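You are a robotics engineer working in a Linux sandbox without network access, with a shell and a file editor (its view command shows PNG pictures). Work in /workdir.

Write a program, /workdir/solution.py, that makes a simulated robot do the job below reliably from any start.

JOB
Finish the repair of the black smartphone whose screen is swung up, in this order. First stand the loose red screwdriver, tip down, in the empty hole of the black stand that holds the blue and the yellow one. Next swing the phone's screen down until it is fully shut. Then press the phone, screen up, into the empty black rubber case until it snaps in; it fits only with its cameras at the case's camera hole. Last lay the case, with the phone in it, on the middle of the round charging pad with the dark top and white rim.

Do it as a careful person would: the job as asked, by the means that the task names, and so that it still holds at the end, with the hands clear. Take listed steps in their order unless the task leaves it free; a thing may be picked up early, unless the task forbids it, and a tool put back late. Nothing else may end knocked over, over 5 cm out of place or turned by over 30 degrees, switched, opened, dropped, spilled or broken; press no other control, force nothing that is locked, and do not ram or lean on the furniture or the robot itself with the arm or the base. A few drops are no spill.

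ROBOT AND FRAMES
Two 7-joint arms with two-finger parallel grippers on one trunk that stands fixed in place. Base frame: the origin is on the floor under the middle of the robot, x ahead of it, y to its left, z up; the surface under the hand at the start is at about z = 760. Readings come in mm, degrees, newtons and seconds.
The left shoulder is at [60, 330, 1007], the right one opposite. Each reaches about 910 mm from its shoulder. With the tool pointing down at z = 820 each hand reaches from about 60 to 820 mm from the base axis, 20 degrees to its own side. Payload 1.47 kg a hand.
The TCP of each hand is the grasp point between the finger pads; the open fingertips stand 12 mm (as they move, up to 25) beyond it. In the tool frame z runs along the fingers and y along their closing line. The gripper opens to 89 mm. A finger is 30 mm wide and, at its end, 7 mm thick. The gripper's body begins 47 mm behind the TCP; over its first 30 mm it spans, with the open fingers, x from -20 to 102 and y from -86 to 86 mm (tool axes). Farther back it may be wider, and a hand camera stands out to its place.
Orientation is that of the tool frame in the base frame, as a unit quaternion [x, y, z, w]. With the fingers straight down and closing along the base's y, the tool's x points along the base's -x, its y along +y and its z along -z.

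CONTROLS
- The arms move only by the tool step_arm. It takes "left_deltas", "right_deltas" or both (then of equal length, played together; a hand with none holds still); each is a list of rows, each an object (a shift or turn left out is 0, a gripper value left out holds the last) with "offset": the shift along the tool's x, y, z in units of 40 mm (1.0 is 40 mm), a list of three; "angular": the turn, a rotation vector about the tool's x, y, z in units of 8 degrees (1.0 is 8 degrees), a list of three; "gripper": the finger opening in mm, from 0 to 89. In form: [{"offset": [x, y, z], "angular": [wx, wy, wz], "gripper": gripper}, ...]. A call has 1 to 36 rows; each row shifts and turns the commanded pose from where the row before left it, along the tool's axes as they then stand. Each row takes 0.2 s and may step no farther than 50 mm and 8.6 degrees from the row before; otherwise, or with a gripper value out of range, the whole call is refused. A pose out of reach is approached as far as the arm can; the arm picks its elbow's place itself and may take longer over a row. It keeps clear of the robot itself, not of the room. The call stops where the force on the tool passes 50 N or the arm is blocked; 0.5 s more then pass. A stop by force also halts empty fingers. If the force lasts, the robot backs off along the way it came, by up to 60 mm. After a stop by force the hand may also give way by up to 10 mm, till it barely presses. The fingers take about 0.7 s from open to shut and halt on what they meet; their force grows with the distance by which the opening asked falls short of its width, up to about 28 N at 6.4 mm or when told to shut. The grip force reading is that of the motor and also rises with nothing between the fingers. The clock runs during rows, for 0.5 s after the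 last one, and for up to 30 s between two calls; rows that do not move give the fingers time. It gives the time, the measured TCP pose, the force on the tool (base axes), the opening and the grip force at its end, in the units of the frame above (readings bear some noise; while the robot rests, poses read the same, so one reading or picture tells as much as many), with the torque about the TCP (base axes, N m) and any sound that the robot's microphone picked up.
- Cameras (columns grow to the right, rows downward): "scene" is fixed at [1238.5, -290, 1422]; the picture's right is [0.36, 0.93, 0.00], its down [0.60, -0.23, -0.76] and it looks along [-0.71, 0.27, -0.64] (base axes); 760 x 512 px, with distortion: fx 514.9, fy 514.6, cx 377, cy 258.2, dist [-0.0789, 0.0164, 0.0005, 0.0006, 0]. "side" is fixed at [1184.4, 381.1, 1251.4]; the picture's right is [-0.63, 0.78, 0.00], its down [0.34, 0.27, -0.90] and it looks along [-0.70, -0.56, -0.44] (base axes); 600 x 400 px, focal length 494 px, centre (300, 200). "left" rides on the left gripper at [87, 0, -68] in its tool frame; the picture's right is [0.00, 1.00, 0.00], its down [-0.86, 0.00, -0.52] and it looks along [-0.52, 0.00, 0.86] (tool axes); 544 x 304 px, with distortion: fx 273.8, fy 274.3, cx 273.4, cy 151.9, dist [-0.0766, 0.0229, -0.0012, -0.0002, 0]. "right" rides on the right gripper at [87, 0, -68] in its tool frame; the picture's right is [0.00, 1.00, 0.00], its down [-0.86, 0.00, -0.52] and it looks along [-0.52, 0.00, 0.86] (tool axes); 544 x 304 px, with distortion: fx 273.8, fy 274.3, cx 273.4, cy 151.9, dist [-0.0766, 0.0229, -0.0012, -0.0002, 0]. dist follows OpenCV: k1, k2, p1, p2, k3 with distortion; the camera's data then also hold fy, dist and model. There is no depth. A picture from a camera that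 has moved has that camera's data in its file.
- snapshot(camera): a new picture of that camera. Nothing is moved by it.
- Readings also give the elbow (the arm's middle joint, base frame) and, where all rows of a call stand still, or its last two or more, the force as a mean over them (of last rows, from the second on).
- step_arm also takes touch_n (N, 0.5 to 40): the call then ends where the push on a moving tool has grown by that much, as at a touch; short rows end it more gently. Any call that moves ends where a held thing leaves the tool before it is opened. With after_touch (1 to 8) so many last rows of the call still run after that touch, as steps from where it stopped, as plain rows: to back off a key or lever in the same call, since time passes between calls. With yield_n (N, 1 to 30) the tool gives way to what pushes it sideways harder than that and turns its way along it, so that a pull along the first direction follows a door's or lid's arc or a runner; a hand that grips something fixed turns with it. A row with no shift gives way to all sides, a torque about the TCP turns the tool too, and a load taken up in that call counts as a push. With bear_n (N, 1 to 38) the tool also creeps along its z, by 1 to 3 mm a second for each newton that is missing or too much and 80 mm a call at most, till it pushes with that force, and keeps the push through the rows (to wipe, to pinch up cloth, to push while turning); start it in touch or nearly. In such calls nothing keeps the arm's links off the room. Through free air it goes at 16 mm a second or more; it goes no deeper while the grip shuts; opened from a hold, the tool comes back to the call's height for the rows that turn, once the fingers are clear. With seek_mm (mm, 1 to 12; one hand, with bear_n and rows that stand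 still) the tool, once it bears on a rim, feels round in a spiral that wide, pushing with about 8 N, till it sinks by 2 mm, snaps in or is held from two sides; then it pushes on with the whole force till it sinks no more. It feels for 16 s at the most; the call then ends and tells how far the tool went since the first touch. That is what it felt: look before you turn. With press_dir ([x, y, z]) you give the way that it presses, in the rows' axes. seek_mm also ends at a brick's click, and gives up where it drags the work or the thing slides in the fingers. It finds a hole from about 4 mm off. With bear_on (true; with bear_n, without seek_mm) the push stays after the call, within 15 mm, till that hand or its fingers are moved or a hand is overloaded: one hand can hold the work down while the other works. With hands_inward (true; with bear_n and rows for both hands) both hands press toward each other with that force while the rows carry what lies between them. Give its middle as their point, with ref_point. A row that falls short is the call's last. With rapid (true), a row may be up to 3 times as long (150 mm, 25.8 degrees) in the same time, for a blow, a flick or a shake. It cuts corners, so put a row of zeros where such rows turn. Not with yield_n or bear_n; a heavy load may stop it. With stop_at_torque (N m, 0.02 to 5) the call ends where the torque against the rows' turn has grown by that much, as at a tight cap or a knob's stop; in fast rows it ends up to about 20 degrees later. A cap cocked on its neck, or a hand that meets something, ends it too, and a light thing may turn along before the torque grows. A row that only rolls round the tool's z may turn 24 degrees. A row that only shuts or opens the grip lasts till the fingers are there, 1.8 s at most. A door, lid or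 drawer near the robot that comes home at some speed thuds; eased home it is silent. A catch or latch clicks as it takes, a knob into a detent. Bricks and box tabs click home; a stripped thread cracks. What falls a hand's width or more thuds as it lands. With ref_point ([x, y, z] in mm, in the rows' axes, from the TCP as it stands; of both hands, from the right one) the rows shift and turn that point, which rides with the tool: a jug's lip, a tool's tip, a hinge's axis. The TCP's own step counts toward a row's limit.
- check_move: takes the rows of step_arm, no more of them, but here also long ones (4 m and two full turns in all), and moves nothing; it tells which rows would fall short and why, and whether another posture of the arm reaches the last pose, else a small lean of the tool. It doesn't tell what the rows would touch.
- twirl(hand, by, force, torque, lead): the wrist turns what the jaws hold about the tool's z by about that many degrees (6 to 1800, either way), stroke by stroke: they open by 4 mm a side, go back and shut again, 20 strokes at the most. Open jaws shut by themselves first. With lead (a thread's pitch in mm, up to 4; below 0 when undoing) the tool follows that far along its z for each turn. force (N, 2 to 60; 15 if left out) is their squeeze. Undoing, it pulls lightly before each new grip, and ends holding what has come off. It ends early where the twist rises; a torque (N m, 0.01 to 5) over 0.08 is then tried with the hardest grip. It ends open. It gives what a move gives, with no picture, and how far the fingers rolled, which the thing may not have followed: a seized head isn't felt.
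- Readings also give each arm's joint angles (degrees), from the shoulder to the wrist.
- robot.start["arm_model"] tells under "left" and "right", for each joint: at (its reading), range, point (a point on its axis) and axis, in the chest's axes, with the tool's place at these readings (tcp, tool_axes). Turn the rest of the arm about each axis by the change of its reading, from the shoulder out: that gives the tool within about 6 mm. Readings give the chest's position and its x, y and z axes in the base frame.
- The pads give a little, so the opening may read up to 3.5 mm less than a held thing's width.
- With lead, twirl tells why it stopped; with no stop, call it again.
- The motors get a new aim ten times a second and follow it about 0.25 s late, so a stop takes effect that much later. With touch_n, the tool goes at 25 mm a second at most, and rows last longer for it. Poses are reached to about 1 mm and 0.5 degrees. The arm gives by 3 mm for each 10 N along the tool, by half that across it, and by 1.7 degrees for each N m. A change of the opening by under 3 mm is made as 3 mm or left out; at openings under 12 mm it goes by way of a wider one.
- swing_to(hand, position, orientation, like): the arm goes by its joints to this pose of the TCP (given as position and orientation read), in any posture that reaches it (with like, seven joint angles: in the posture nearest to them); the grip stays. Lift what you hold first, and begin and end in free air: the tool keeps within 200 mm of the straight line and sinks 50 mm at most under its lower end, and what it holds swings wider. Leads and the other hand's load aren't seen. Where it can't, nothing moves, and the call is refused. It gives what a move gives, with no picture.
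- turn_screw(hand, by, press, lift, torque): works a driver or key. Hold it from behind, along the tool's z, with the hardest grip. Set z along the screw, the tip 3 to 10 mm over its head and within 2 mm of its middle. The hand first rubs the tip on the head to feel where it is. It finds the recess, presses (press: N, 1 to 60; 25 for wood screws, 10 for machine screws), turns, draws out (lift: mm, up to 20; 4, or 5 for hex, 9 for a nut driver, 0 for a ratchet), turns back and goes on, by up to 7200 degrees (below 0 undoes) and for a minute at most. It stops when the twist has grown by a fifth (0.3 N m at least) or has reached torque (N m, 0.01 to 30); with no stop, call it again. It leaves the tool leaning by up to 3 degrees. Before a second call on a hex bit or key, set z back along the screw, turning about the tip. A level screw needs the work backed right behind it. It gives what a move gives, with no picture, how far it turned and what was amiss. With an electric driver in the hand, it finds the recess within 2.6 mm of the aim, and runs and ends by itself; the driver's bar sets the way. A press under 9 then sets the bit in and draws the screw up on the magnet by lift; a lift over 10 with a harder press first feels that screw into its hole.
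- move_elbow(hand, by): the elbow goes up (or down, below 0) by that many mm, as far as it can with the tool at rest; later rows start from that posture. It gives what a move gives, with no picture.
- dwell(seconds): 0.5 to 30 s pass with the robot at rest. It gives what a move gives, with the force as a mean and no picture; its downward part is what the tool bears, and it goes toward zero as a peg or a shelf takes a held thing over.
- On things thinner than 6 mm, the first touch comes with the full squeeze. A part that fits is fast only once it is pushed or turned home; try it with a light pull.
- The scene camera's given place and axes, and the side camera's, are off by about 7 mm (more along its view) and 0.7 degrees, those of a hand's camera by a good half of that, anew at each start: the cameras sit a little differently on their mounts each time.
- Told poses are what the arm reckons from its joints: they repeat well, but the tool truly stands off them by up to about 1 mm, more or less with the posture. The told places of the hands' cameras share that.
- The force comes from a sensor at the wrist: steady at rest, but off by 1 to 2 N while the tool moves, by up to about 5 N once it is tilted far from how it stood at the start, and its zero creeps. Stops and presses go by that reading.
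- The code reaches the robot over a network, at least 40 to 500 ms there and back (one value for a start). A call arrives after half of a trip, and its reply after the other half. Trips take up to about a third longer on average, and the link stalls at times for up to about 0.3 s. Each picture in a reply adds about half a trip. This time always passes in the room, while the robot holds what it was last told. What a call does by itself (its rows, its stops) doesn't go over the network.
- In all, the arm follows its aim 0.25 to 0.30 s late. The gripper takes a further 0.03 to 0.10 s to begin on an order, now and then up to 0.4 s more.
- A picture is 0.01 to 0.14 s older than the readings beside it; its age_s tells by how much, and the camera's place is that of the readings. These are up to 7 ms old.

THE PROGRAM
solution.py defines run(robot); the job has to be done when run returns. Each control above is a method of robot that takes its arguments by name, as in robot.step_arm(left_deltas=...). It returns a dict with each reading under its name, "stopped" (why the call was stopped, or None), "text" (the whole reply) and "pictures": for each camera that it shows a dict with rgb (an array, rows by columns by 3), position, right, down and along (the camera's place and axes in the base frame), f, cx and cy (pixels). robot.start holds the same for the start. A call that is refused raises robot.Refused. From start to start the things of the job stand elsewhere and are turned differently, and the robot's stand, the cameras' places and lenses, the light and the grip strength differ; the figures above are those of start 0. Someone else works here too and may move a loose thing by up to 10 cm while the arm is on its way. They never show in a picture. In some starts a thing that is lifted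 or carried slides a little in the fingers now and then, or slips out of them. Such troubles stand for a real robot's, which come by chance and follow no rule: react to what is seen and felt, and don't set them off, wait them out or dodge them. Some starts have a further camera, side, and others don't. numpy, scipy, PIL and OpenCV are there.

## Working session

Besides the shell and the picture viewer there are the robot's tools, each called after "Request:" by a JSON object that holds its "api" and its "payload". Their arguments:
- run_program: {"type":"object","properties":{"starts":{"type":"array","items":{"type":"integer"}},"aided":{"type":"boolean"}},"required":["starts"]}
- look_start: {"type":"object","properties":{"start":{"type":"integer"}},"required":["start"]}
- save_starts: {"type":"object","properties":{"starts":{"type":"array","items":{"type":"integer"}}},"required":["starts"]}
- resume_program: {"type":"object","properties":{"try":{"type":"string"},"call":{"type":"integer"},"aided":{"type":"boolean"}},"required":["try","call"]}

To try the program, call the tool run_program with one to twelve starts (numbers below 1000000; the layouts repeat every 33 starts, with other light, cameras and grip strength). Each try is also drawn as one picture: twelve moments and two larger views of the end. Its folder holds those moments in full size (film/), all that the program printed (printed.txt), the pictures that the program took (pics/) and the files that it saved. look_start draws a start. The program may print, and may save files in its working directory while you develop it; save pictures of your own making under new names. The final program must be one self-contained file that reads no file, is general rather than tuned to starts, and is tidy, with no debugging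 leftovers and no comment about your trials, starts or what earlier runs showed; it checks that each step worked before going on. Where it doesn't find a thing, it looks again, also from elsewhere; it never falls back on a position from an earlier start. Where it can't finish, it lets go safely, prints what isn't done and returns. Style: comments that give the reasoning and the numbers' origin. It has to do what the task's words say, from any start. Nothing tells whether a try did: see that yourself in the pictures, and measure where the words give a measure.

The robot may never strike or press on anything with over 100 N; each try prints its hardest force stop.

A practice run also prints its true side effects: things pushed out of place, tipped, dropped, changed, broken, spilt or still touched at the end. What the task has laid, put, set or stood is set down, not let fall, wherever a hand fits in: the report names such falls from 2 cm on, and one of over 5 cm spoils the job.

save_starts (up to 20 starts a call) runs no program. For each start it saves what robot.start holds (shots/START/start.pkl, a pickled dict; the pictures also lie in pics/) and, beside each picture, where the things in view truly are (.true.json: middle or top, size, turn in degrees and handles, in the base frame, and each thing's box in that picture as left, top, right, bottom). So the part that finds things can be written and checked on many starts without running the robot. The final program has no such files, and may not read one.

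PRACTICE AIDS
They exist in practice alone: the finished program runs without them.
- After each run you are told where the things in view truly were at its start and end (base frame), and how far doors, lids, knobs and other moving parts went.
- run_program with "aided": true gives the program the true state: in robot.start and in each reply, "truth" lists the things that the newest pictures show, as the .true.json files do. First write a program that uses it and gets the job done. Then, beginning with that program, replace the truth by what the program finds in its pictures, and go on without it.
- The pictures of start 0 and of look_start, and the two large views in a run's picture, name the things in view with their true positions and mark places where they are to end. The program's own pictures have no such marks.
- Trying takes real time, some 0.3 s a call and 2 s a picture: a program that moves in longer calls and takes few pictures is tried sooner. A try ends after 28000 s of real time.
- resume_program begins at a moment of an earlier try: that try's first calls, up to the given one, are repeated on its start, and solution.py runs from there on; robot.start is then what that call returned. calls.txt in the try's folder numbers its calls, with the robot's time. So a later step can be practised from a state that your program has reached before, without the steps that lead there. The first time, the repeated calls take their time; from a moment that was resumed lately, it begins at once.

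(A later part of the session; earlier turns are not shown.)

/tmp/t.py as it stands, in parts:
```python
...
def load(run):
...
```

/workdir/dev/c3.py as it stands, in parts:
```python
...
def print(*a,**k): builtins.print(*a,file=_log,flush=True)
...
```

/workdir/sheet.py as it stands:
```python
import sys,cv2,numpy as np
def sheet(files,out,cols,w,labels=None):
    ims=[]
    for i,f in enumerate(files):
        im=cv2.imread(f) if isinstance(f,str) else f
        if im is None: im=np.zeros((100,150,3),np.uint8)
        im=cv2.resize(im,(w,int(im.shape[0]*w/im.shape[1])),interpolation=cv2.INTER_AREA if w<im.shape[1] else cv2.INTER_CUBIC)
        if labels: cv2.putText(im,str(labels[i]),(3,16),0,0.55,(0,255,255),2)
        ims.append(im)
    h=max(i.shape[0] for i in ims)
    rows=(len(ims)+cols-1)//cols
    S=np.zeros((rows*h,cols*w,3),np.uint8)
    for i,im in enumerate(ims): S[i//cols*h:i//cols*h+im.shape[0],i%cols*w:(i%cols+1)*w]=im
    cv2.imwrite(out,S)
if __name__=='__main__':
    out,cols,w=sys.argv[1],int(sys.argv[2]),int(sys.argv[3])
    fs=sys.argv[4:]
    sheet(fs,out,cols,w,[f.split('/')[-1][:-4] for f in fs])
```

```bash
cd /workdir; cat src/v1.py src/v2.py
```

```text
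def ramp(value, low, high):
    return np.clip((value - low) / (high - low), 0, 1)
def dark(c):
    return ramp(np.log(c.max(-1) + 1), np.log(100), np.log(35))
def light(c):
    return ramp(np.log(c.min(-1) + 1), np.log(45), np.log(190))
def red(c):
    return ramp((c[..., 0] - 2 * c[..., 1] + c[..., 2]) / (c[..., 0] + c[..., 1] + 20), 0.1, 0.4)
def blue(c):
    return ramp((c[..., 2] - c[..., :2].max(-1)) / (c[..., 2] + c[..., 1] + 20), 0.1, 0.25)
def yellow(c):
    return ramp((c[..., :2].min(-1) - c[..., 2]) / (c[..., 2] + c[..., 1] + 20), 0.38, 0.55)
def brightness(c):
    return c.max(-1)
def redness(c):
    return c[..., 0] - 2 * c[..., 1] + c[..., 2]

class Box:
    def __init__(self, x0, x1, y0, y1, radius=0.0):
        self.middle = np.array([x0 + x1, y0 + y1]) / 2
        self.core = np.abs([x1 - x0, y1 - y0]) / 2 - radius
        self.radius = radius
    def distance(self, points):
        q = np.abs(points[..., :2] - self.middle) - self.core
        return np.linalg.norm(np.maximum(q, 0), axis=-1) + np.minimum(q.max(-1), 0) - self.radius
    def rim(self, low, high, inward=False):
        angles = np.arange(7.5, 360, 15) if self.core.any() else np.arange(2.5, 360, 5)
        normals = [heading(a)[:2] for a in angles]
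        spots = [np.sign(n) * self.core + n * self.radius for n in normals]
        for axis, side in itertools.product((0, 1), (-1, 1)):
            n, along = np.eye(2)[axis] * side, np.eye(2)[1 - axis]
            for s in np.linspace(-1, 1, int(self.core[1 - axis] / 1.3)):
                normals.append(n)
                spots.append(n * (self.core + self.radius) + along * self.core * s)
        return edges(np.array(spots) + self.middle, np.array(normals) * (-1 if inward else 1), low, high)

def edges(spots, normals, low, high):
    return np.c_[spots, np.broadcast_to(low, len(spots)), np.broadcast_to(high, len(spots)), normals]

class Model:
    def __init__(self, name, tests, outline, tone, enough, turns=360, tall=None):
        self.name, self.tests, self.outline, self.tone = name, tests, outline, tone
        self.enough, self.turns, self.tall = enough, turns, tall

INSIDE, AROUND = (-99, -1), (2, 8)
CASE_BOX, CASE_HOLE = Box(-76, 76, -39, 39, 14), Box(42, 67, -33, -7.5, 6)
PHONE_BOX = Box(-73, 73, -36, 36, 11.5)
PLATES = [Box(-66, -51, 4, 29), Box(-38, -25, -29, -13), Box(46, 69, -29, -4)]
HANDLE = Box(-33, 55, -5.5, 5.5, 2)
STAND_BOX = Box(-45, 45, -22, 22, 5)
SOCKETS = (-28.5, 0.0, 28.5)
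PAD_TOP = Box(-39.5, 39.5, -39.5, 39.5, 39.5)

CASE = Model("case", [(dark, 5, CASE_BOX, (-12, -2), AROUND), (dark, 5, CASE_BOX, INSIDE, AROUND), (dark, 2, CASE_HOLE, (1.5, 6), (-99, -3))],
             np.r_[CASE_BOX.rim(1.5, 9), CASE_HOLE.rim(0.5, 1.3, inward=True)], brightness, 0.3)
SHUT_PHONE = Model("shut phone", [(dark, 5, PHONE_BOX, (-12, -3), AROUND), (dark, 5, PHONE_BOX, INSIDE, AROUND)],
                   PHONE_BOX.rim(7, 7), brightness, 0.3, turns=180)
OPEN_PHONE = Model("open phone", [(light, 5, plate, INSIDE, (1, 4)) for plate in PLATES]
                   + [(light, 5, PHONE_BOX, (-2, 0.5), AROUND), (dark, 5, PHONE_BOX, (-7, -3), (-1.5, 0.5))],
                   np.concatenate([plate.rim(5, 5, inward=True) for plate in PLATES] + [Box(-71, 71, -34, 34, 10).rim(6, 6)]), brightness, 0.25,
                   tall=(Box(-73, 73, -46, -35), 80))
def driver_outline():
    along = np.arange(-22, 54, 2.5)
    radius = np.interp(along, [-23, 0, 15, 38, 55], [6, 6, 5, 5, 5.8])
    sides = [edges(np.c_[along, side * radius], np.tile([0, side], (len(along), 1)), 6, 6) for side in (-1, 1)]
    ends = [edges(np.c_[[x] * 5, np.linspace(-1, 1, 5)], np.tile([np.sign(x), 0], (5, 1)), 6 - r, 6 + r) for x, r in ((-33, 2.5), (55, 5))]
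    return np.concatenate(sides + ends)
DRIVER = Model("red screwdriver", [(red, 6, HANDLE, INSIDE, AROUND), (red, 6, Box(35, 55, -5, 5), INSIDE, AROUND), (red, 6, Box(-33, -13, -5, 5), INSIDE, AROUND),
                                   (light, 6, Box(-54, -35, -2.5, 2.5), INSIDE, (1, 5))],
               driver_outline(), lambda c: -redness(c), 0.55)
STAND = Model("driver stand", [(dark, 4, STAND_BOX, INSIDE, AROUND), (dark, 4, STAND_BOX, (-5, -1), (1, 5))]
              + [(colour, 80, Box(-36, 36, -8, 8, 8), (-99, 0), (30, 40), 0.03) for colour in (blue, yellow)],
              np.concatenate([STAND_BOX.rim(0.5, 4)] + [Box(x - 7, x + 7, -7, 7, 1).rim(42, 42) for x in SOCKETS]), brightness, 0.3, turns=180,
              tall=(Box(-40, 40, -11.5, 11.5), 41))
PAD = Model("charging pad", [(light, 10, PAD_TOP, (1, 6), (-8, -2)), (light, 10, PAD_TOP, (1, 6), (-35, -8)), (light, 10, PAD_TOP, (1, 6), (10, 16))],
            PAD_TOP.rim(10, 10), lambda c: c.min(-1), 0.2, turns=1)

def search(model, views, centre, half, step=2.0, count=3):
    plane = grid(centre, np.add(half, 90), step, TABLE)
    tops = {z: top_view(views, plane + z * UP) for z in {test[1] for test in model.tests}}
    maps = [np.where(tops[z][1], shade(tops[z][0]), 0.3 * (shade in (dark, light))).astype(np.float32) for shade, z, *_ in model.tests]
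    spots = grid((0, 0), step * (88 // step), step, 0)
    yaws, scores = np.arange(0, model.turns, 4), []
    for yaw in yaws:
        product = 1.0
        for shades, test in zip(maps, model.tests):
            box, bands, cap = test[2], test[3:5], (test[5:] or (1,))[0]
            d = box.distance(spots @ turn(UP, yaw))
            more, less = (ramp(d - inner, -step / 2, step / 2) - ramp(d - outer, -step / 2, step / 2) for inner, outer in bands)
            product = product * np.clip(cv2.filter2D(shades, -1, (more / more.sum() - less / less.sum()).astype(np.float32)) / cap, 0.01, 1)
        scores.append(product)
    best, which = np.max(scores, 0) ** (1 / len(maps)), np.argmax(scores, 0)
    best[(np.abs(plane[..., :2] - centre[:2]) > half).any(-1)] = -1
    found = []
    for _ in range(count):
        at = np.unravel_index(best.argmax(), best.shape)
        found.append((float(best[at]), (plane[at], turn(UP, yaws[which[at]]))))
        best[np.linalg.norm(plane - plane[at], axis=2) < 50] = -1
    return found

LYING = np.array([20, 20, 1.5, 0.02, 0.02, 20])
def fit(model, views, pose, slack=LYING, reaches=(5, 3, 1.5, 1.5), debug=None):
    p, R = pose[0].copy(), pose[1].copy()
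    moved = np.zeros(6)
    spots, low, high = model.outline[:, :2], model.outline[:, 2], model.outline[:, 3]
    normals = np.c_[model.outline[:, 4:], np.zeros(len(spots))]
    tones = [model.tone(cv2.GaussianBlur(v.rgb, None, 0.7)) for v in views]
    for reach in reaches:
        offsets, rows, gaps, strengths = np.linspace(-reach, reach, 41), [], [], []
        for view, tone in zip(views, tones):
            eye = (view.place - p) @ R
            facing = ((eye[:2] - spots) * normals[:, :2]).sum(1) > 0
            points = np.c_[spots, np.where(facing, low, high)]
            values, seen = view.colours(p + (points[:, None] + normals[:, None] * offsets[:, None]) @ R.T, tone)
            slope = ndimage.gaussian_filter1d(values, 2.0, axis=1, order=1, mode="nearest") / (offsets[1] - offsets[0])
            peak = (slope * (1 - 0.5 * (offsets / reach) ** 2)).argmax(1)
            weight = np.maximum(slope - 0.5 * slope[np.arange(len(peak)), peak, None], 1e-9) * (np.abs(np.arange(41) - peak[:, None]) <= 10)
            ray = points - eye
            pull = normals - np.outer((normals * ray).sum(1) / ray[:, 2], UP)
            use = seen.all(1)
            if model.tall:
                box, top = model.tall
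                climb = np.linspace(0, 1, 12)[:, None] * (top - points[:, 2]) / ray[:, 2]
                use &= (points[:, 2] > top) | (box.distance(points + climb[..., None] * ray) > 0).all(0)
            rows.append(np.c_[pull, np.radians(np.cross(points, pull))][use])
            gaps.append((weight @ offsets / weight.sum(1))[use])
            strengths.append((slope[np.arange(len(peak)), peak] * np.linalg.norm(ray, axis=1) / view.focal[0])[use])
        rows, gaps, sharp = np.concatenate(rows), np.concatenate(gaps), ramp(np.concatenate(strengths), 2, 8)
        change = np.zeros(6)
        for _ in range(6):
            weight = sharp / (1 + ((gaps - rows @ change) / (reach / 4)) ** 2)
            change = np.linalg.solve(rows.T * weight @ rows + np.diag(slack ** -2.0), rows.T * weight @ gaps - moved / slack ** 2)
        moved += change
        p, R = p + R @ change[:3], R @ Rotation.from_rotvec(change[3:], degrees=True).as_matrix()
    if debug is not None: debug.update(rows=rows,res=gaps-rows@change,sharp=sharp)
    return (p, R), float(np.sum(sharp * (np.abs(gaps - rows @ change) < 0.8)) / max(len(gaps), 20))

def dark_obstacles(views, pad):
    plane = grid(pad, 170, 2.0, pad[2])
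    disc = grid(pad, 24, 3.0, pad[2])
    tones = []
    for view in views:
        tone = brightness(cv2.GaussianBlur(view.rgb, None, 0.6))
        tones.append(tone / np.median(view.colours(disc, tone)[0]))
    found = []
    for height in np.arange(3, 46, 2.0):
        tone, seen = map(np.array, zip(*(v.colours(plane + height * UP, t) for v, t in zip(views, tones))))
        found.append((plane + height * UP)[((tone * seen).max(0) < 0.8) & (seen.sum(0) >= min(3, len(views)))])
    return np.concatenate(found)

def ways_onto_pad(views, pad, obstacles):
    plane = grid(pad, 220, 2.0, TABLE)
    rough, count = 0, 1e-3
    for view in views:
        colour, seen = view.colours(plane)
        seen = cv2.erode(seen.astype(np.uint8), np.ones((7, 7)))
        contrast = cv2.morphologyEx(cv2.GaussianBlur(colour, None, 0.8), cv2.MORPH_GRADIENT, np.ones((5, 5))).max(2)
        rough, count = rough + seen * ramp(contrast, 15, 40), count + seen
    rough = ((rough + 5e-4) / count * (np.linalg.norm((plane - pad)[..., :2], axis=2) > 52))[::3, ::3]
    ways = []
    for yaw in range(0, 360, 10):
        local, ground = (obstacles - pad) @ turn(UP, yaw), (plane[::3, ::3] - pad) @ turn(UP, yaw)
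        for slide, grip in itertools.product((0, 30, 60, 90, 120), (5, 18, 30)):
            swept = Box(-76 - slide, 76, -39, 39, 14)
            room = min(np.hypot(np.maximum(swept.distance(local), 0), 2 * np.maximum(local[:, 2] - 11, 0)).min(initial=99),
                       CASE_BOX.distance(local + [slide, 0, 0]).min(initial=99),
                       Box(-15 - grip - slide, 15 - grip, -52, 52).distance(local).min(initial=99))
            clutter = rough[swept.distance(ground) < 15].sum() * 36 / 1000
            ways.append((min(room, 10) - clutter - slide / 40 - grip / 20, yaw, slide, grip, room))
    return sorted(ways, reverse=True)
```

```bash
cd /workdir; cat dev/c1.py dev/ld.py; ls runs | tail -40; ls
```

```text
import builtins, json, time
np.set_printoptions(precision=2, suppress=True, linewidth=160)
_log=open('log.txt','w')
def print(*a,**k): builtins.print(*a,file=_log,flush=True)
def view_pose(pt,yaw,pitch,z=CRUISE):
    R=tool(yaw,pitch); al=R@turn([0,1,0],-CAMERA_LEAN)@UP
    cam=R@CAMERA_AT; d=(z+cam[2]-pt[2])/-al[2]
    return np.array(pt,float)-al*d-cam,R
def run(robot):
    rd=dict(robot.start); H={n:Hand(robot,n,rd) for n in SHOULDER}; truth={}; tags=[]
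    def snap(h,tag):
        r=robot.snapshot(camera=h.name); rd.update(r)
        for t in r['truth']: truth[t['name']]=t
        tags.append((tag,h.name,h.pose[0].tolist(),h.pose[1].tolist(),float(h.read('grip_width'))))
    for t in robot.start['truth']: truth[t['name']]=t
    def visit(h,pose,tag=None):
        for worst,laps,w in h.ways([pose]):
            t=time.time(); c=h.check([pose],laps)
            bad=any('short' in k for k in c)
            if bad: print('  no',h.name,tag,round(w),c['text'][:230]); continue
            r=h.go(*pose,laps[0]); p,R=h.pose
            print(f"t{r['t']:.0f}",h.name,tag,'err',p-pose[0],round(np.degrees(Rotation.from_matrix(R.T@pose[1]).magnitude()),2),'pred',round(w),h.read('joint angles').round(),h.read('elbow'),r['stopped'])
            if tag: snap(h,tag)
            return True
        return False
    for n,sg in SIDE.items():
        h=H[n]
        for p,y,pi in [((420,220,1085),-90,0),((490,200,1085),-15,25),((400,200,1085),20,10),((440,200,1020),90,0)]:
            visit(h,(np.array(p,float)*[1,sg,1],tool(y*sg,pi)),'survey')
        visit(h,(np.array([350,450*sg,1090.]),tool(0)))
    def at(n): t=truth[n]; return np.array(t.get('centre',t.get('top')),float)
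    def looks(h,n,tag,spec):
        pt=at(n); az=bearing(pt[:2]-SHOULDER[h.name])
        for dy,pi in spec: visit(h,view_pose(pt,az+dy,pi),tag)
    L,R_=H['left'],H['right']
    looks(L,'red precision screwdriver','driver',[(0,15)])
    looks(L,'black smartphone','phone',[(0,15),(90,15)])
    looks(L,'black phone case','case',[(90,10),(-90,0)])
    looks(L,'black driver stand','stand',[(-90,20),(90,15)])
    h=L
    if at('charging pad')[1]<0:
        visit(L,(np.array([350,450,1090.]),tool(0))); h=R_
    sg=SIDE[h.name]
    looks(h,'charging pad','pad',[(135*sg,0),(45*sg,0),(-45*sg,0),(-135*sg,0)])
    json.dump({'truth':truth,'tags':tags},open('data.json','w'))
import glob,json,sys,os
sys.path.insert(0,'/workdir')
from sheet import sheet
np.set_printoptions(precision=2, suppress=True, linewidth=160)
def pic(f):
    d=json.load(open(f[:-4]+'.json')); d['rgb']=cv2.imread(f)[...,::-1]; return d
def load(run):
    D=json.load(open(run+'/data.json')); M={'left':np.zeros(6),'right':np.zeros(6)}
    fs=[f for f in sorted(glob.glob(run+'/pics/*.png')) if not os.path.basename(f).startswith('000')]
    V=[]
    for h in M:
        d=pic(f'{run}/pics/000_{h}.png'); R=tool(180); v=View(d,M[h],(np.array(d['position'])-R@CAMERA_AT,R),89); v.tag='survey'; v.hand=h; V.append(v)
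    for f,(tag,h,p,R,w) in zip(fs,D['tags']):
        v=View(pic(f),M[h],(np.array(p),np.array(R)),w); v.tag=tag; v.hand=h; V.append(v)
    return V,M,D['truth']
RUNS=sorted(glob.glob('/workdir/runs/015_*'))
def tp(T,n): t=T[n]; return np.array(t.get('centre',t.get('top')),float)
003_start0
004_start0
005_start0
006_start0
007_start0
007_start2
007_start5
007_start9
008_start0
009_start0
010_start0
011_start0
012_start10
013_start10
014_start10
015_start0
015_start10
015_start13
015_start15
015_start17
015_start21
015_start23
015_start6
016_start21
017_start10
018_start21
019_start15
020_start0
dev
pics
runs
sheet.py
shots
solution.py
src
start0
up.py
v
```

```bash
cd /workdir; cat dev/lib0.py dev/com.py dev/e1.py dev/e2.py dev/e3.py dev/e4.py dev/e5.py; cat sheet.py up.py
```

```text
import numpy as np, cv2, time
from scipy.spatial.transform import Rotation as Rot
np.set_printoptions(precision=2, suppress=True, linewidth=160)
def unit(v):
    v=np.asarray(v,float); return v/np.linalg.norm(v)
def rot(axis,deg): return Rot.from_rotvec(unit(axis)*np.radians(deg)).as_matrix()
def down(yaw,pitch=0.0):
    # yaw 0: tool x = -X.  pitch>0: tool z leans toward tool +x
    return rot([0,0,1],yaw)@np.diag([-1.,1,-1])@rot([0,1,0],pitch)
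class B:
    def __init__(s,robot):
        s.r=robot; s.last=dict(robot.start); s.truth={}; s.take(robot.start)
    def take(s,rep):
        s.last.update(rep); s.rep=rep
        tr=rep.get('truth')
        if tr:
            if isinstance(tr,dict): tr=tr.get('things',tr)
            for t in tr: s.truth[t['name']]=t
        return rep
    def pose(s,h): return np.array(s.last[h+'_position'],float),Rot.from_quat(s.last[h+'_orientation']).as_matrix()
    def rows(s,p0,R0,p1,R1,step=45,turn=8,grip=None):
        rv=Rot.from_matrix(R0.T@R1).as_rotvec()
        n=max(1,int(np.ceil(max(np.linalg.norm(p1-p0)/step,np.degrees(np.linalg.norm(rv))/turn))))
        out=[];R=R0
        for i in range(n):
            row={'offset':(R.T@(p1-p0)/n/40).tolist(),'angular':(np.degrees(rv)/n/8).tolist()}
            if grip is not None: row['gripper']=grip
            out.append(row); R=R@Rot.from_rotvec(rv/n).as_matrix()
        return out
    def go(s,h,p,R=None,step=45,turn=8,grip=None,**kw):
        p0,R0=s.pose(h); R=R0 if R is None else R; p=np.array(p,float)
        rows=s.rows(p0,R0,p,R,step,turn,grip)
        for i in range(0,len(rows),36):
            rep=s.take(s.r.step_arm(**{h+'_deltas':rows[i:i+36]},**kw))
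            if rep['stopped']: break
        p1,R1=s.pose(h)
        print(f"t{rep['t']:.1f} go {h} {p} err {p1-p} {np.degrees(Rot.from_matrix(R.T@R1).magnitude()):.2f} F {rep[h+'_force']} w {rep[h+'_grip_width']} q {rep[h+'_joint angles']} stop {rep['stopped']} pics {list(rep.get('pictures',{}))}")
        return rep
    def grip(s,h,w,n=1):
        rep=s.take(s.r.step_arm(**{h+'_deltas':[{'gripper':w}]*n}))
        print(f"t{rep['t']:.1f} grip {h} {w} -> {rep[h+'_grip_width']} {rep[h+'_grasp_force']} F {rep[h+'_force']}")
        return rep
    def snap(s,c): return s.take(s.r.snapshot(camera=c))
    def look(s,h,pt,yaw,dist,tilt=0):
        # camera axis through pt; tilt 0: camera straight down; 31: tool straight down
        R=down(yaw,31.2-tilt)
        al=R@unit([-0.518,0,0.855])
        p=np.array(pt,float)-al*dist-R@np.array([87,0,-68.])
        return s.go(h,p,R)
def best_sol(b,h,p,R):
    if not hasattr(b,'A'): b.A={k:Arm(b.r.start['arm_model'][k],np.array(b.r.start['chest position'])) for k in('left','right')} if 'arm_model' in b.r.start else None
    A=b.A[h]; q0=np.radians(b.last[h+'_joint angles'])
    S=A.sols(np.array(p,float),R,16); q=A.ik(np.array(p,float),R,q0)
    if q is not None: S.append(q)
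    if not S: return None
    def cost(q): return -min(A.margin(q),35)*2+np.degrees(np.abs(q-q0)).sum()*0.15-A.fk(q)[2][3][2]*0.2+max(0,30-np.degrees(q[5]))
    return min(S,key=cost)
def swing(b,h,p,R):
    q=best_sol(b,h,p,R)
    if q is None: print('no ik',h,p); return None
    try:
        rep=b.take(b.r.swing_to(hand=h,position=list(map(float,p)),orientation=Rot.from_matrix(R).as_quat().tolist(),like=np.degrees(q).tolist()))
    except b.r.Refused as e:
        print('refused',e); return None
    p1,R1=b.pose(h)
    print(f"t{rep['t']:.1f} swing {h} {np.array(p)} err {p1-p} {np.degrees(Rot.from_matrix(R.T@R1).magnitude()):.2f} like {np.degrees(q).round()} q {rep[h+'_joint angles']} stop {rep['stopped']}")
    return rep
def look(b,h,pt,yaw,dist,tilt=0):
    R=down(yaw,31.2-tilt)
    al=R@unit([-0.518,0,0.855])
    p=np.array(pt,float)-al*dist-R@np.array([87,0,-68.])
    if swing(b,h,p,R): b.snap(h)
def T(b,n):
    t=b.truth[n]; return np.array(t.get('centre',t.get('top')),float),t.get('yaw')
def pt(b,*names):
    for n in names:
        t=b.truth.get(n); print('      *',{k:v for k,v in t.items() if k in('name','centre','yaw','tilt','now','foot_top_z','pivot')} if t else n+' none')
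def extra(r):
    print('      +',{k:v for k,v in r.items() if k not in('text','truth','pictures','t','stopped') and not k.startswith(('left_','right_','chest'))})
import builtins
_log=open('log.txt','w')
def print(*a,**k):
    builtins.print(*a,file=_log,flush=True)
def hv(deg): return np.array([np.cos(np.radians(deg)),np.sin(np.radians(deg)),0])
def path(b,h,pts,R,**kw):
    p0,R0=b.pose(h);rows=[]
    for p in pts:
        rows+=b.rows(p0,R0,p,R);p0,R0=p,R
    r=b.take(b.r.step_arm(**{h+'_deltas':rows},**kw));print(' path',r[h+'_position'],r[h+'_force'],r['stopped']);extra(r);return r
def extra(r):
    print('      +',{k:v for k,v in r.items() if k not in('text','truth','pictures','t','stopped') and not k.startswith(('left','right','chest'))})
def run(robot):
    b=B(robot)
    rep=b.go('right',[380,-420,1050])
    look(b,'left',[643,205,766],135,200)
    look(b,'left',[577,82,766],127,230,0)
    look(b,'left',[577,82,766],37,230,0)
    look(b,'left',[577,82,780],-53,220,31)
    look(b,'left',[577,82,780],127,220,31)
    look(b,'left',[418,-40,765],180,220,0)
    look(b,'left',[418,-40,765],180,160,0)
    look(b,'left',[418,-40,765],90,200,31)
    swing(b,'left',[400,250,1050],down(0))
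    look(b,'right',[485,-188,800],180,220,0)
    look(b,'right',[676,-218,770],180,240,0)
    swing(b,'left',[450,100,880],down(90))
    swing(b,'right',[450,-130,950],down(90,-30))
    b.snap('right')
    b.grip('left',12)
    b.snap('right')
    swing(b,'left',[450,100,880],down(0))
    b.snap('right')
    b.grip('left',89)
    b.snap('right')
    for t in b.truth.values():
        if 'phone' in t['name'] or 'pad' in t['name']: print(t)
def run(robot):
    b=B(robot)
    h='right'; x,y=760,-260
    swing(b,h,[x,y,900],down(135))
    for w in (89,80,72,50,30,12,0):
        b.grip(h,w)
        b.go(h,[x,y,792],down(135))
        r=b.go(h,[x,y,760],down(135),step=1,touch_n=3)
        r=b.take(robot.dwell(seconds=0.5)); print('   TOUCH w',w,r[h+'_position'],r[h+'_force'],r[h+'_ft_torque'])
        r=b.take(robot.step_arm(right_deltas=[{}]*6,bear_n=5)); print('   TOUCH bear',w,r[h+'_position'],r[h+'_force'],r[h+'_ft_torque'])
        b.go(h,[x,y,795],down(135))
    b.grip(h,25)
    for a in (15,30,45):
        b.go(h,[x,y,800],down(180,a))
        r=b.go(h,[x,y,770],down(180,a),step=1,touch_n=3)
        r=b.take(robot.dwell(seconds=0.5)); print('   TOUCH a',a,r[h+'_position'],r[h+'_force'],r[h+'_ft_torque'])
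        b.go(h,[x,y,800],down(180,a))
    b.go(h,[x,y,950])
    swing(b,'right',[380,-420,1050],down(0))
    h='left'
    c,_=T(b,'red precision screwdriver'); d=np.array([.7071,-.7071,0])
    al=40
    R=down(135,al)
    g=c+d*55-d*82   # grip point on axis
    corner=np.array([-10,0,20.]) # centre of the lowest rounded corner in tool
    p=g-R@corner; p[2]=760+25*np.cos(np.radians(al))+15*np.sin(np.radians(al))-1.0
    b.grip(h,35)
    swing(b,h,p+[0,0,70],R); b.snap(h)
    b.go(h,p+[0,0,10],R); b.go(h,p,R,step=2,touch_n=4); b.snap(h)
    b.grip(h,0); pt(b,'red precision screwdriver')
    p0,R0=b.pose(h); tip=R0.T@(c+d*55-p0); ax=R0.T@d; print('tip',tip,ax)
    b.go(h,p+[0,0,120],R); b.snap(h); pt(b,'red precision screwdriver')
    hole,_=T(b,'front driver stand hole')
    R1=down(-45,-(90-al))
    p1=hole+[0,0,38+25]-R1@tip
    swing(b,h,p1+[0,0,60],R1); b.snap(h); pt(b,'red precision screwdriver')
    b.go(h,p1,R1); b.snap(h); pt(b,'red precision screwdriver')
    b.go(h,p1-[0,0,70],R1,step=3,touch_n=4); b.snap(h); pt(b,'red precision screwdriver','black driver stand')
    b.grip(h,24); pt(b,'red precision screwdriver','black driver stand')
    b.go(h,b.pose(h)[0]-R1[:,2]*70); b.snap(h); b.snap('side'); pt(b,'red precision screwdriver','black driver stand')
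    b.go(h,b.pose(h)[0]+[0,0,80])
def run(robot):
    b=B(robot)
    swing(b,'right',[380,-420,1050],down(0))
    h='left'
    c,yw=T(b,'red precision screwdriver'); d=np.array([.7071,-.7071,0])
    al=30
    R=down(135,al)
    g=c+d*55-d*80   # grip point on axis
    corner=np.array([-10,0,20.]) # centre of the lowest rounded corner in tool
    p=g-R@corner; p[2]=760+24.8*np.cos(np.radians(al))+15*np.sin(np.radians(al))+0.3
    b.grip(h,35)
    swing(b,h,p+[0,0,70],R); b.snap(h)
    b.go(h,p+[0,0,10],R); b.go(h,p,R,step=2,touch_n=4); 
    b.grip(h,0); pt(b,'red precision screwdriver')
    p0,R0=b.pose(h); tip=R0.T@(c+d*55-p0); ax=R0.T@d; print('tip',tip,ax)
    for z in (10,30,60,120):
        b.go(h,p+[0,0,z],R,step=10);  pt(b,'red precision screwdriver')
    b.snap(h);
    hole,_=T(b,'front driver stand hole')
    R1=down(-45,-(90-al))
    p1=hole+[0,0,38+25]-R1@tip
    swing(b,h,p1+[0,0,60],R1); b.snap(h); pt(b,'red precision screwdriver')
    b.go(h,p1,R1); b.snap(h); pt(b,'red precision screwdriver')
    b.go(h,p1-[0,0,70],R1,step=3,touch_n=4); b.snap(h); pt(b,'red precision screwdriver','black driver stand')
    b.grip(h,24); pt(b,'red precision screwdriver','black driver stand')
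    b.go(h,b.pose(h)[0]-R1[:,2]*70); b.snap(h); b.snap('side'); pt(b,'red precision screwdriver','black driver stand')
    b.go(h,b.pose(h)[0]+[0,0,80])
def run(robot):
    b=B(robot); Z=np.array([0,0,1.])
    swing(b,'right',[380,-420,1050],down(0))
    h='left'
    R=down(37)
    swing(b,h,[577,82,930],R); b.snap(h)
    c,yw=T(b,'black smartphone'); u=-hv(yw); v=np.cross(u,Z)
    piv=np.array(b.truth['phone screen']['pivot']); piv=piv+u*((c-piv)@u)
    b.grip(h,0)
    def at(th,r=58): return piv-v*r*np.cos(np.radians(th))+Z*(r*np.sin(np.radians(th))+23.8)+v*9
    b.go(h,at(125)+Z*60,R); b.go(h,at(125),R); pt(b,'phone screen','black smartphone')
    for a0 in (120,90,60,30):
        path(b,h,[at(t) for t in range(a0,max(a0-30,9),-5)],R); pt(b,'phone screen','black smartphone')
    b.snap('side')
    r=b.go(h,b.pose(h)[0]-Z*15,R,step=2,touch_n=3); extra(r); pt(b,'phone screen','black smartphone')
    for f in (5,10,15,20,28,36):
        r=b.take(robot.step_arm(left_deltas=[{}]*5,bear_n=f)); print('bear',f,r[h+'_position'],r[h+'_force']); extra(r); pt(b,'phone screen','black smartphone')
    b.go(h,b.pose(h)[0]+Z*100,R); pt(b,'phone screen','black smartphone')
    b.grip(h,89)
    look(b,h,c,127,200)
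    look(b,h,c,37,200,31)
    cc,cy=T(b,'black phone case'); R1=down(cy+180)
    look(b,h,cc,cy+180,200,31); pt(b,'black phone case')
    cc,cy=T(b,'black phone case'); R1=down(cy+180)
    c,yw=T(b,'black smartphone'); R=down(yw+180); u=-hv(yw)
    p=c-u*3; p[2]=760+17.6+2
    swing(b,h,p+Z*90,R); b.snap(h); b.grip(h,84)
    b.go(h,p+Z*15,R); b.go(h,p,R,step=3,touch_n=4); b.snap(h)
    b.grip(h,0); pt(b,'phone screen','black smartphone','phone power key'); b.snap(h)
    p0,R0=b.pose(h); c,yw=T(b,'black smartphone'); off=R0.T@(c-p0); print('off',off)
    b.go(h,p+Z*40,R,step=15); pt(b,'phone screen','black smartphone'); b.snap(h)
    p1=cc-R1@off; p1[2]=p[2]+40
    b.go(h,p1,R1,step=25); b.snap(h); pt(b,'black smartphone','black phone case')
    p1[2]=p[2]+16; b.go(h,p1,R1,step=10); b.snap(h); pt(b,'black smartphone','black phone case')
    r=b.go(h,p1-Z*16,R1,step=1,touch_n=3); extra(r); b.snap(h); pt(b,'black smartphone','black phone case')
    b.grip(h,80); pt(b,'black smartphone','black phone case')
    b.go(h,p1+Z*60,R1); b.snap(h); b.snap('side'); b.grip(h,20)
    b.go(h,p1+Z*10,R1); r=b.go(h,p1-Z*16,R1,step=1,touch_n=3); extra(r);pt(b,'black smartphone','black phone case')
    for f in (5,10,15,20,28,36):
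        r=b.take(robot.step_arm(left_deltas=[{}]*5,bear_n=f)); print('bear',f,r[h+'_position'],r[h+'_force']); extra(r); pt(b,'black smartphone','black phone case')
    b.go(h,p1+Z*80,R1); b.grip(h,89); b.snap(h); b.snap('side'); pt(b,'black smartphone','black phone case')
def run(robot):
    b=B(robot); Z=np.array([0,0,1.]); h='left'
    def st(): 
        t=b.truth['black smartphone'];k=b.truth['black phone case']; return (t['centre'],t['yaw'],t['tilt'],t['foot_top_z'],k['centre'],k['yaw'],b.truth['phone screen']['now'])
    p,R=b.pose(h); p[2]=760+17.7+2.5
    b.go(h,p,step=4); b.grip(h,0); pg=b.pose(h)[0]; b.go(h,p+Z*30,step=10); print(st()); b.snap(h)
    first=True
    for mode,dx,dy,dw in [('drag',-5,3,0),('seek',1.5,1,0),('seek',-1,-1.5,0.7),('seek',1,0,-1)]:
        for k in range(2):
            cc,cy=T(b,'black phone case'); c,yw=T(b,'black smartphone'); p0,R0=b.pose(h)
            R=down(cy+180+dw); p=cc+hv(cy)*dx+hv(cy+90)*dy-R@(R0.T@(c-p0)); p[2]=pg[2]+(30 if first else 16); first=False
            b.go(h,p,R,step=25)
        b.go(h,p-Z*14,R,step=1,touch_n=2.5); pl=b.pose(h)[0]
        print('TRIAL',mode,dx,dy,dw,'rise',round(pl[2]-pg[2],1),st())
        if mode=='drag':
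            for f,sg in ((2,1),(2,-1),(5,1),(5,-1)):
                r=b.take(robot.step_arm(left_deltas=[{}]*3+[{'offset':[sg/40,0,0]}]*10,bear_n=f)); print('TRIAL  drag',f,r['left_position'],r['left_force'],r['stopped'],st())
        else:
            r=b.take(robot.step_arm(left_deltas=[{}]*3,bear_n=6,seek_mm=3)); print('TRIAL  seek',r['t'],r['left_position'][2]-pg[2],r['left_force'],r['stopped'],st()); extra(r)
        b.snap(h)
        b.go(h,p,R,step=5)
import sys,cv2,numpy as np
def sheet(files,out,cols,w,labels=None):
    ims=[]
    for i,f in enumerate(files):
        im=cv2.imread(f) if isinstance(f,str) else f
        if im is None: im=np.zeros((100,150,3),np.uint8)
        im=cv2.resize(im,(w,int(im.shape[0]*w/im.shape[1])),interpolation=cv2.INTER_AREA if w<im.shape[1] else cv2.INTER_CUBIC)
        if labels: cv2.putText(im,str(labels[i]),(3,16),0,0.55,(0,255,255),2)
        ims.append(im)
    h=max(i.shape[0] for i in ims)
    rows=(len(ims)+cols-1)//cols
    S=np.zeros((rows*h,cols*w,3),np.uint8)
    for i,im in enumerate(ims): S[i//cols*h:i//cols*h+im.shape[0],i%cols*w:(i%cols+1)*w]=im
    cv2.imwrite(out,S)
if __name__=='__main__':
    out,cols,w=sys.argv[1],int(sys.argv[2]),int(sys.argv[3])
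    fs=sys.argv[4:]
    sheet(fs,out,cols,w,[f.split('/')[-1][:-4] for f in fs])
import sys,cv2
# usage: up.py in out scale [x0 y0 x1 y1]
im=cv2.imread(sys.argv[1]); s=float(sys.argv[3])
if len(sys.argv)>4:
    x0,y0,x1,y1=map(int,sys.argv[4:8]); im=im[y0:y1,x0:x1]
cv2.imwrite(sys.argv[2],cv2.resize(im,None,fx=s,fy=s,interpolation=cv2.INTER_CUBIC))
```

View /workdir/start0/pics/000_scene.png

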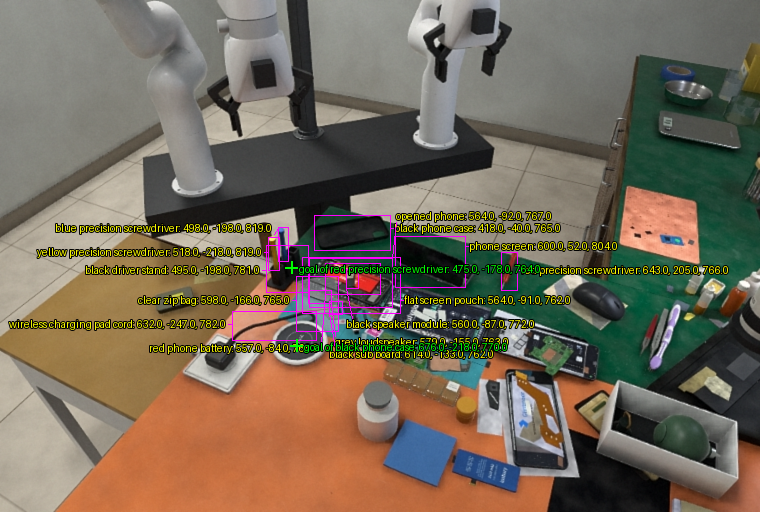

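```bash
cd /workdir; cat dev/t4.py dev/t5.py; grep -rhoE "stop [A-Za-z].*" runs/*/printed.txt runs/*/log.txt 2>/dev/null | grep -v None | cut -c1-110 | sed -E 's/[0-9.]+/N/g' | sort | uniq -c | sort -rn | head; python3 -c "
import json
T=json.load(open('runs/015_start0/data.json'))['truth']
for k in ['black smartphone','phone screen','black phone case','red precision screwdriver','black driver stand','charging pad','front driver stand hole']: print(T[k])
print(list(T))
"
```

```text
import time
TH=[(CASE,'black phone case','case',180),(OPEN_PHONE,'black smartphone','phone',180),(DRIVER,'red precision screwdriver','driver',-90),(STAND,'black driver stand','stand',90),(PAD,'charging pad','pad',0)]
out={m.name:[] for m,*_ in TH}
for run in RUNS:
    V,M,T=load(run); S=[v for v in V if v.tag=='survey']
    for h in M: calibrate([v for v in S if v.hand==h])
    for m,n,tag,dy in TH:
        c=tp(T,n); yw=T[n]['yaw']+dy; t=time.time()
        F=search(m,S,np.array([500,100]),(330,650),2.5)
        def err(P): return '%5.1f %5.1f %4.1f %5.1f'%(*(P[0]-c)[:2],P[0][2]-TABLE,(bearing(P[1][:,0])-yw+m.turns/2)%m.turns-m.turns/2)
        s=' '.join('%.2f/%.1f%s'%(sc,fit(m,sorted(S,key=lambda v:np.linalg.norm(v.place-P[0]))[:4],P)[1],'*' if np.linalg.norm((P[0]-c)[:2])<8 else ' ') for sc,P in F); t=time.time()-t
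        for v in [v for v in V if v.tag==tag][:2]:
            G=search(m,[v],c,130,count=2); P,q=fit(m,[v],G[0][1])
            s+=' | %.2f %.2f %s q%.1f'%(G[0][0],G[1][0],err(P) if m is STAND else int(np.linalg.norm((P[0]-c)[:2])),q)
        out[m.name].append(run[-2:]+' '+s)
for k in out: print(k); print('\n'.join(out[k]))
import time
ims=[]
for run in RUNS:
    V,M,T=load(run); S=[v for v in V if v.tag=='survey']; W=[v for v in V if v.tag=='pad']
    for h in M: calibrate([v for v in S+W if v.hand==h])
    P,q=fit(PAD,W,search(PAD,W,tp(T,'charging pad'),40)[0][1]); pad=P[0]+10*UP
    t=time.time(); O=dark_obstacles(W,pad); ways=ways_onto_pad(W,pad,O)
    print(run[-2:],pad-tp(T,'charging pad'),len(O),np.round(ways[0],1),np.round(ways[1],1),'%.0fs'%(time.time()-t))
    pl=grid(pad,180,0.8,770); im=(top_view(W,pl)[0]*0.8).astype(np.uint8)[...,::-1].copy()
    for o in O[np.argsort(-O[:,2])]:
        i=((o-pl[0,0])/0.8).astype(int); h=o[2]-pad[2]
        cv2.rectangle(im,(i[1]-1,i[0]-1),(i[1]+1,i[0]+1),(0,0,255) if h<11 else (0,255,255) if h<15 else (0,255,0) if h<21 else (255,255,0),-1)
    _,yaw,slide,grip,room=ways[0]
    for b in (Box(-76-slide,76,-39,39,14),Box(-15-grip,15-grip,-52,52,1)):
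        e=b.rim(0,0); pts=((pad+np.c_[e[:,:2],e[:,2]]@turn(UP,yaw).T-pl[0,0])/0.8).astype(int)
        cv2.polylines(im,[cv2.convexHull(pts[:,1::-1].astype(np.int32).copy())],True,(255,255,255))
    ims.append(np.ascontiguousarray(im[::-1,::-1]))
sheet(ims,'v/a.png',4,451,[r[-2:] for r in RUNS])
     36 stop stopped in row N (left hand): the force on the tool changed by as much as was asked; the commanded pose n
     10 stop stopped in row N (right hand): the force on the tool changed by as much as was asked; the commanded pose
      5 stop stopped in row N (left hand): the force on the tool changed by as much as was asked; the commanded pose 
      2 stop stopped in row N (left hand): the held thing left the tool; the commanded pose is now the measured one pi
{'name': 'black smartphone', 'centre': [577.0, 82.0, 763.0], 'size': [146.0, 72.0, 6.0], 'yaw': -143.0, 'tilt': 0, 'foot_top_z': [760.0, 766.0]}
{'name': 'phone screen', 'centre': [600.0, 52.0, 804.0], 'handles': [[631.0, 71.0, 839.0]], 'moves': 'turns', 'axis': [0.8, 0.6, 0.0], 'pivot': [599.0, 54.0, 768.0], 'now': 95.0, 'shut_open': [0.0, 115.0]}
{'name': 'black phone case', 'centre': [418.0, -40.0, 765.0], 'size': [152.0, 78.0, 10.0], 'yaw': -94.0, 'tilt': 0, 'foot_top_z': [760.0, 770.0]}
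{'name': 'red precision screwdriver', 'centre': [643.0, 205.0, 766.0], 'size': [12.0, 12.0, 110.0], 'yaw': -135.0, 'tilt': 90, 'foot_top_z': [759.0, 772.0]}
{'name': 'black driver stand', 'centre': [495.0, -198.0, 781.0], 'size': [44.0, 90.0, 42.0], 'yaw': -135.0, 'tilt': 0, 'foot_top_z': [760.0, 802.0]}
{'name': 'charging pad', 'top': [676.0, -218.0, 770.0], 'size': [90.0, 90.0], 'yaw': 144.0}
{'name': 'front driver stand hole', 'top': [475.0, -178.0, 764.0], 'size': [14.0, 14.0], 'yaw': -135.0}
['red precision screwdriver', 'front driver stand hole', 'phone screen', 'black phone case', 'charging pad', 'blue precision screwdriver', 'yellow precision screwdriver', 'black driver stand', 'black speaker module', 'grey loudspeaker', 'red phone battery', 'opened phone', 'flat screen pouch', 'clear zip bag', 'wireless charging pad cord', 'black sub board', 'black phone battery', 'black smartphone', 'battery connector', 'screen connector', 'patterned cloth scrap', 'black computer mouse', 'white paper slip', 'black card tray', 'black back cover', 'silver bubble pouch', 'right mouse button', 'masking tape piece', 'taped screen pouch', 'navy screen pouch', 'case side button', 'wireless charging pad', 'wireless charging pad plug', 'grey earpiece flex', 'small chip card', 'black test plug', 'alcohol pump dish', 'pale plastic spacer', 'pink wipe sachet', 'small adapter board', 'dark antenna strip', 'black charging port board']
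```

```bash
cd /workdir; cat runs/008_start0/printed.txt | cut -c1-220 | head -70
```

```text
(no output)
```

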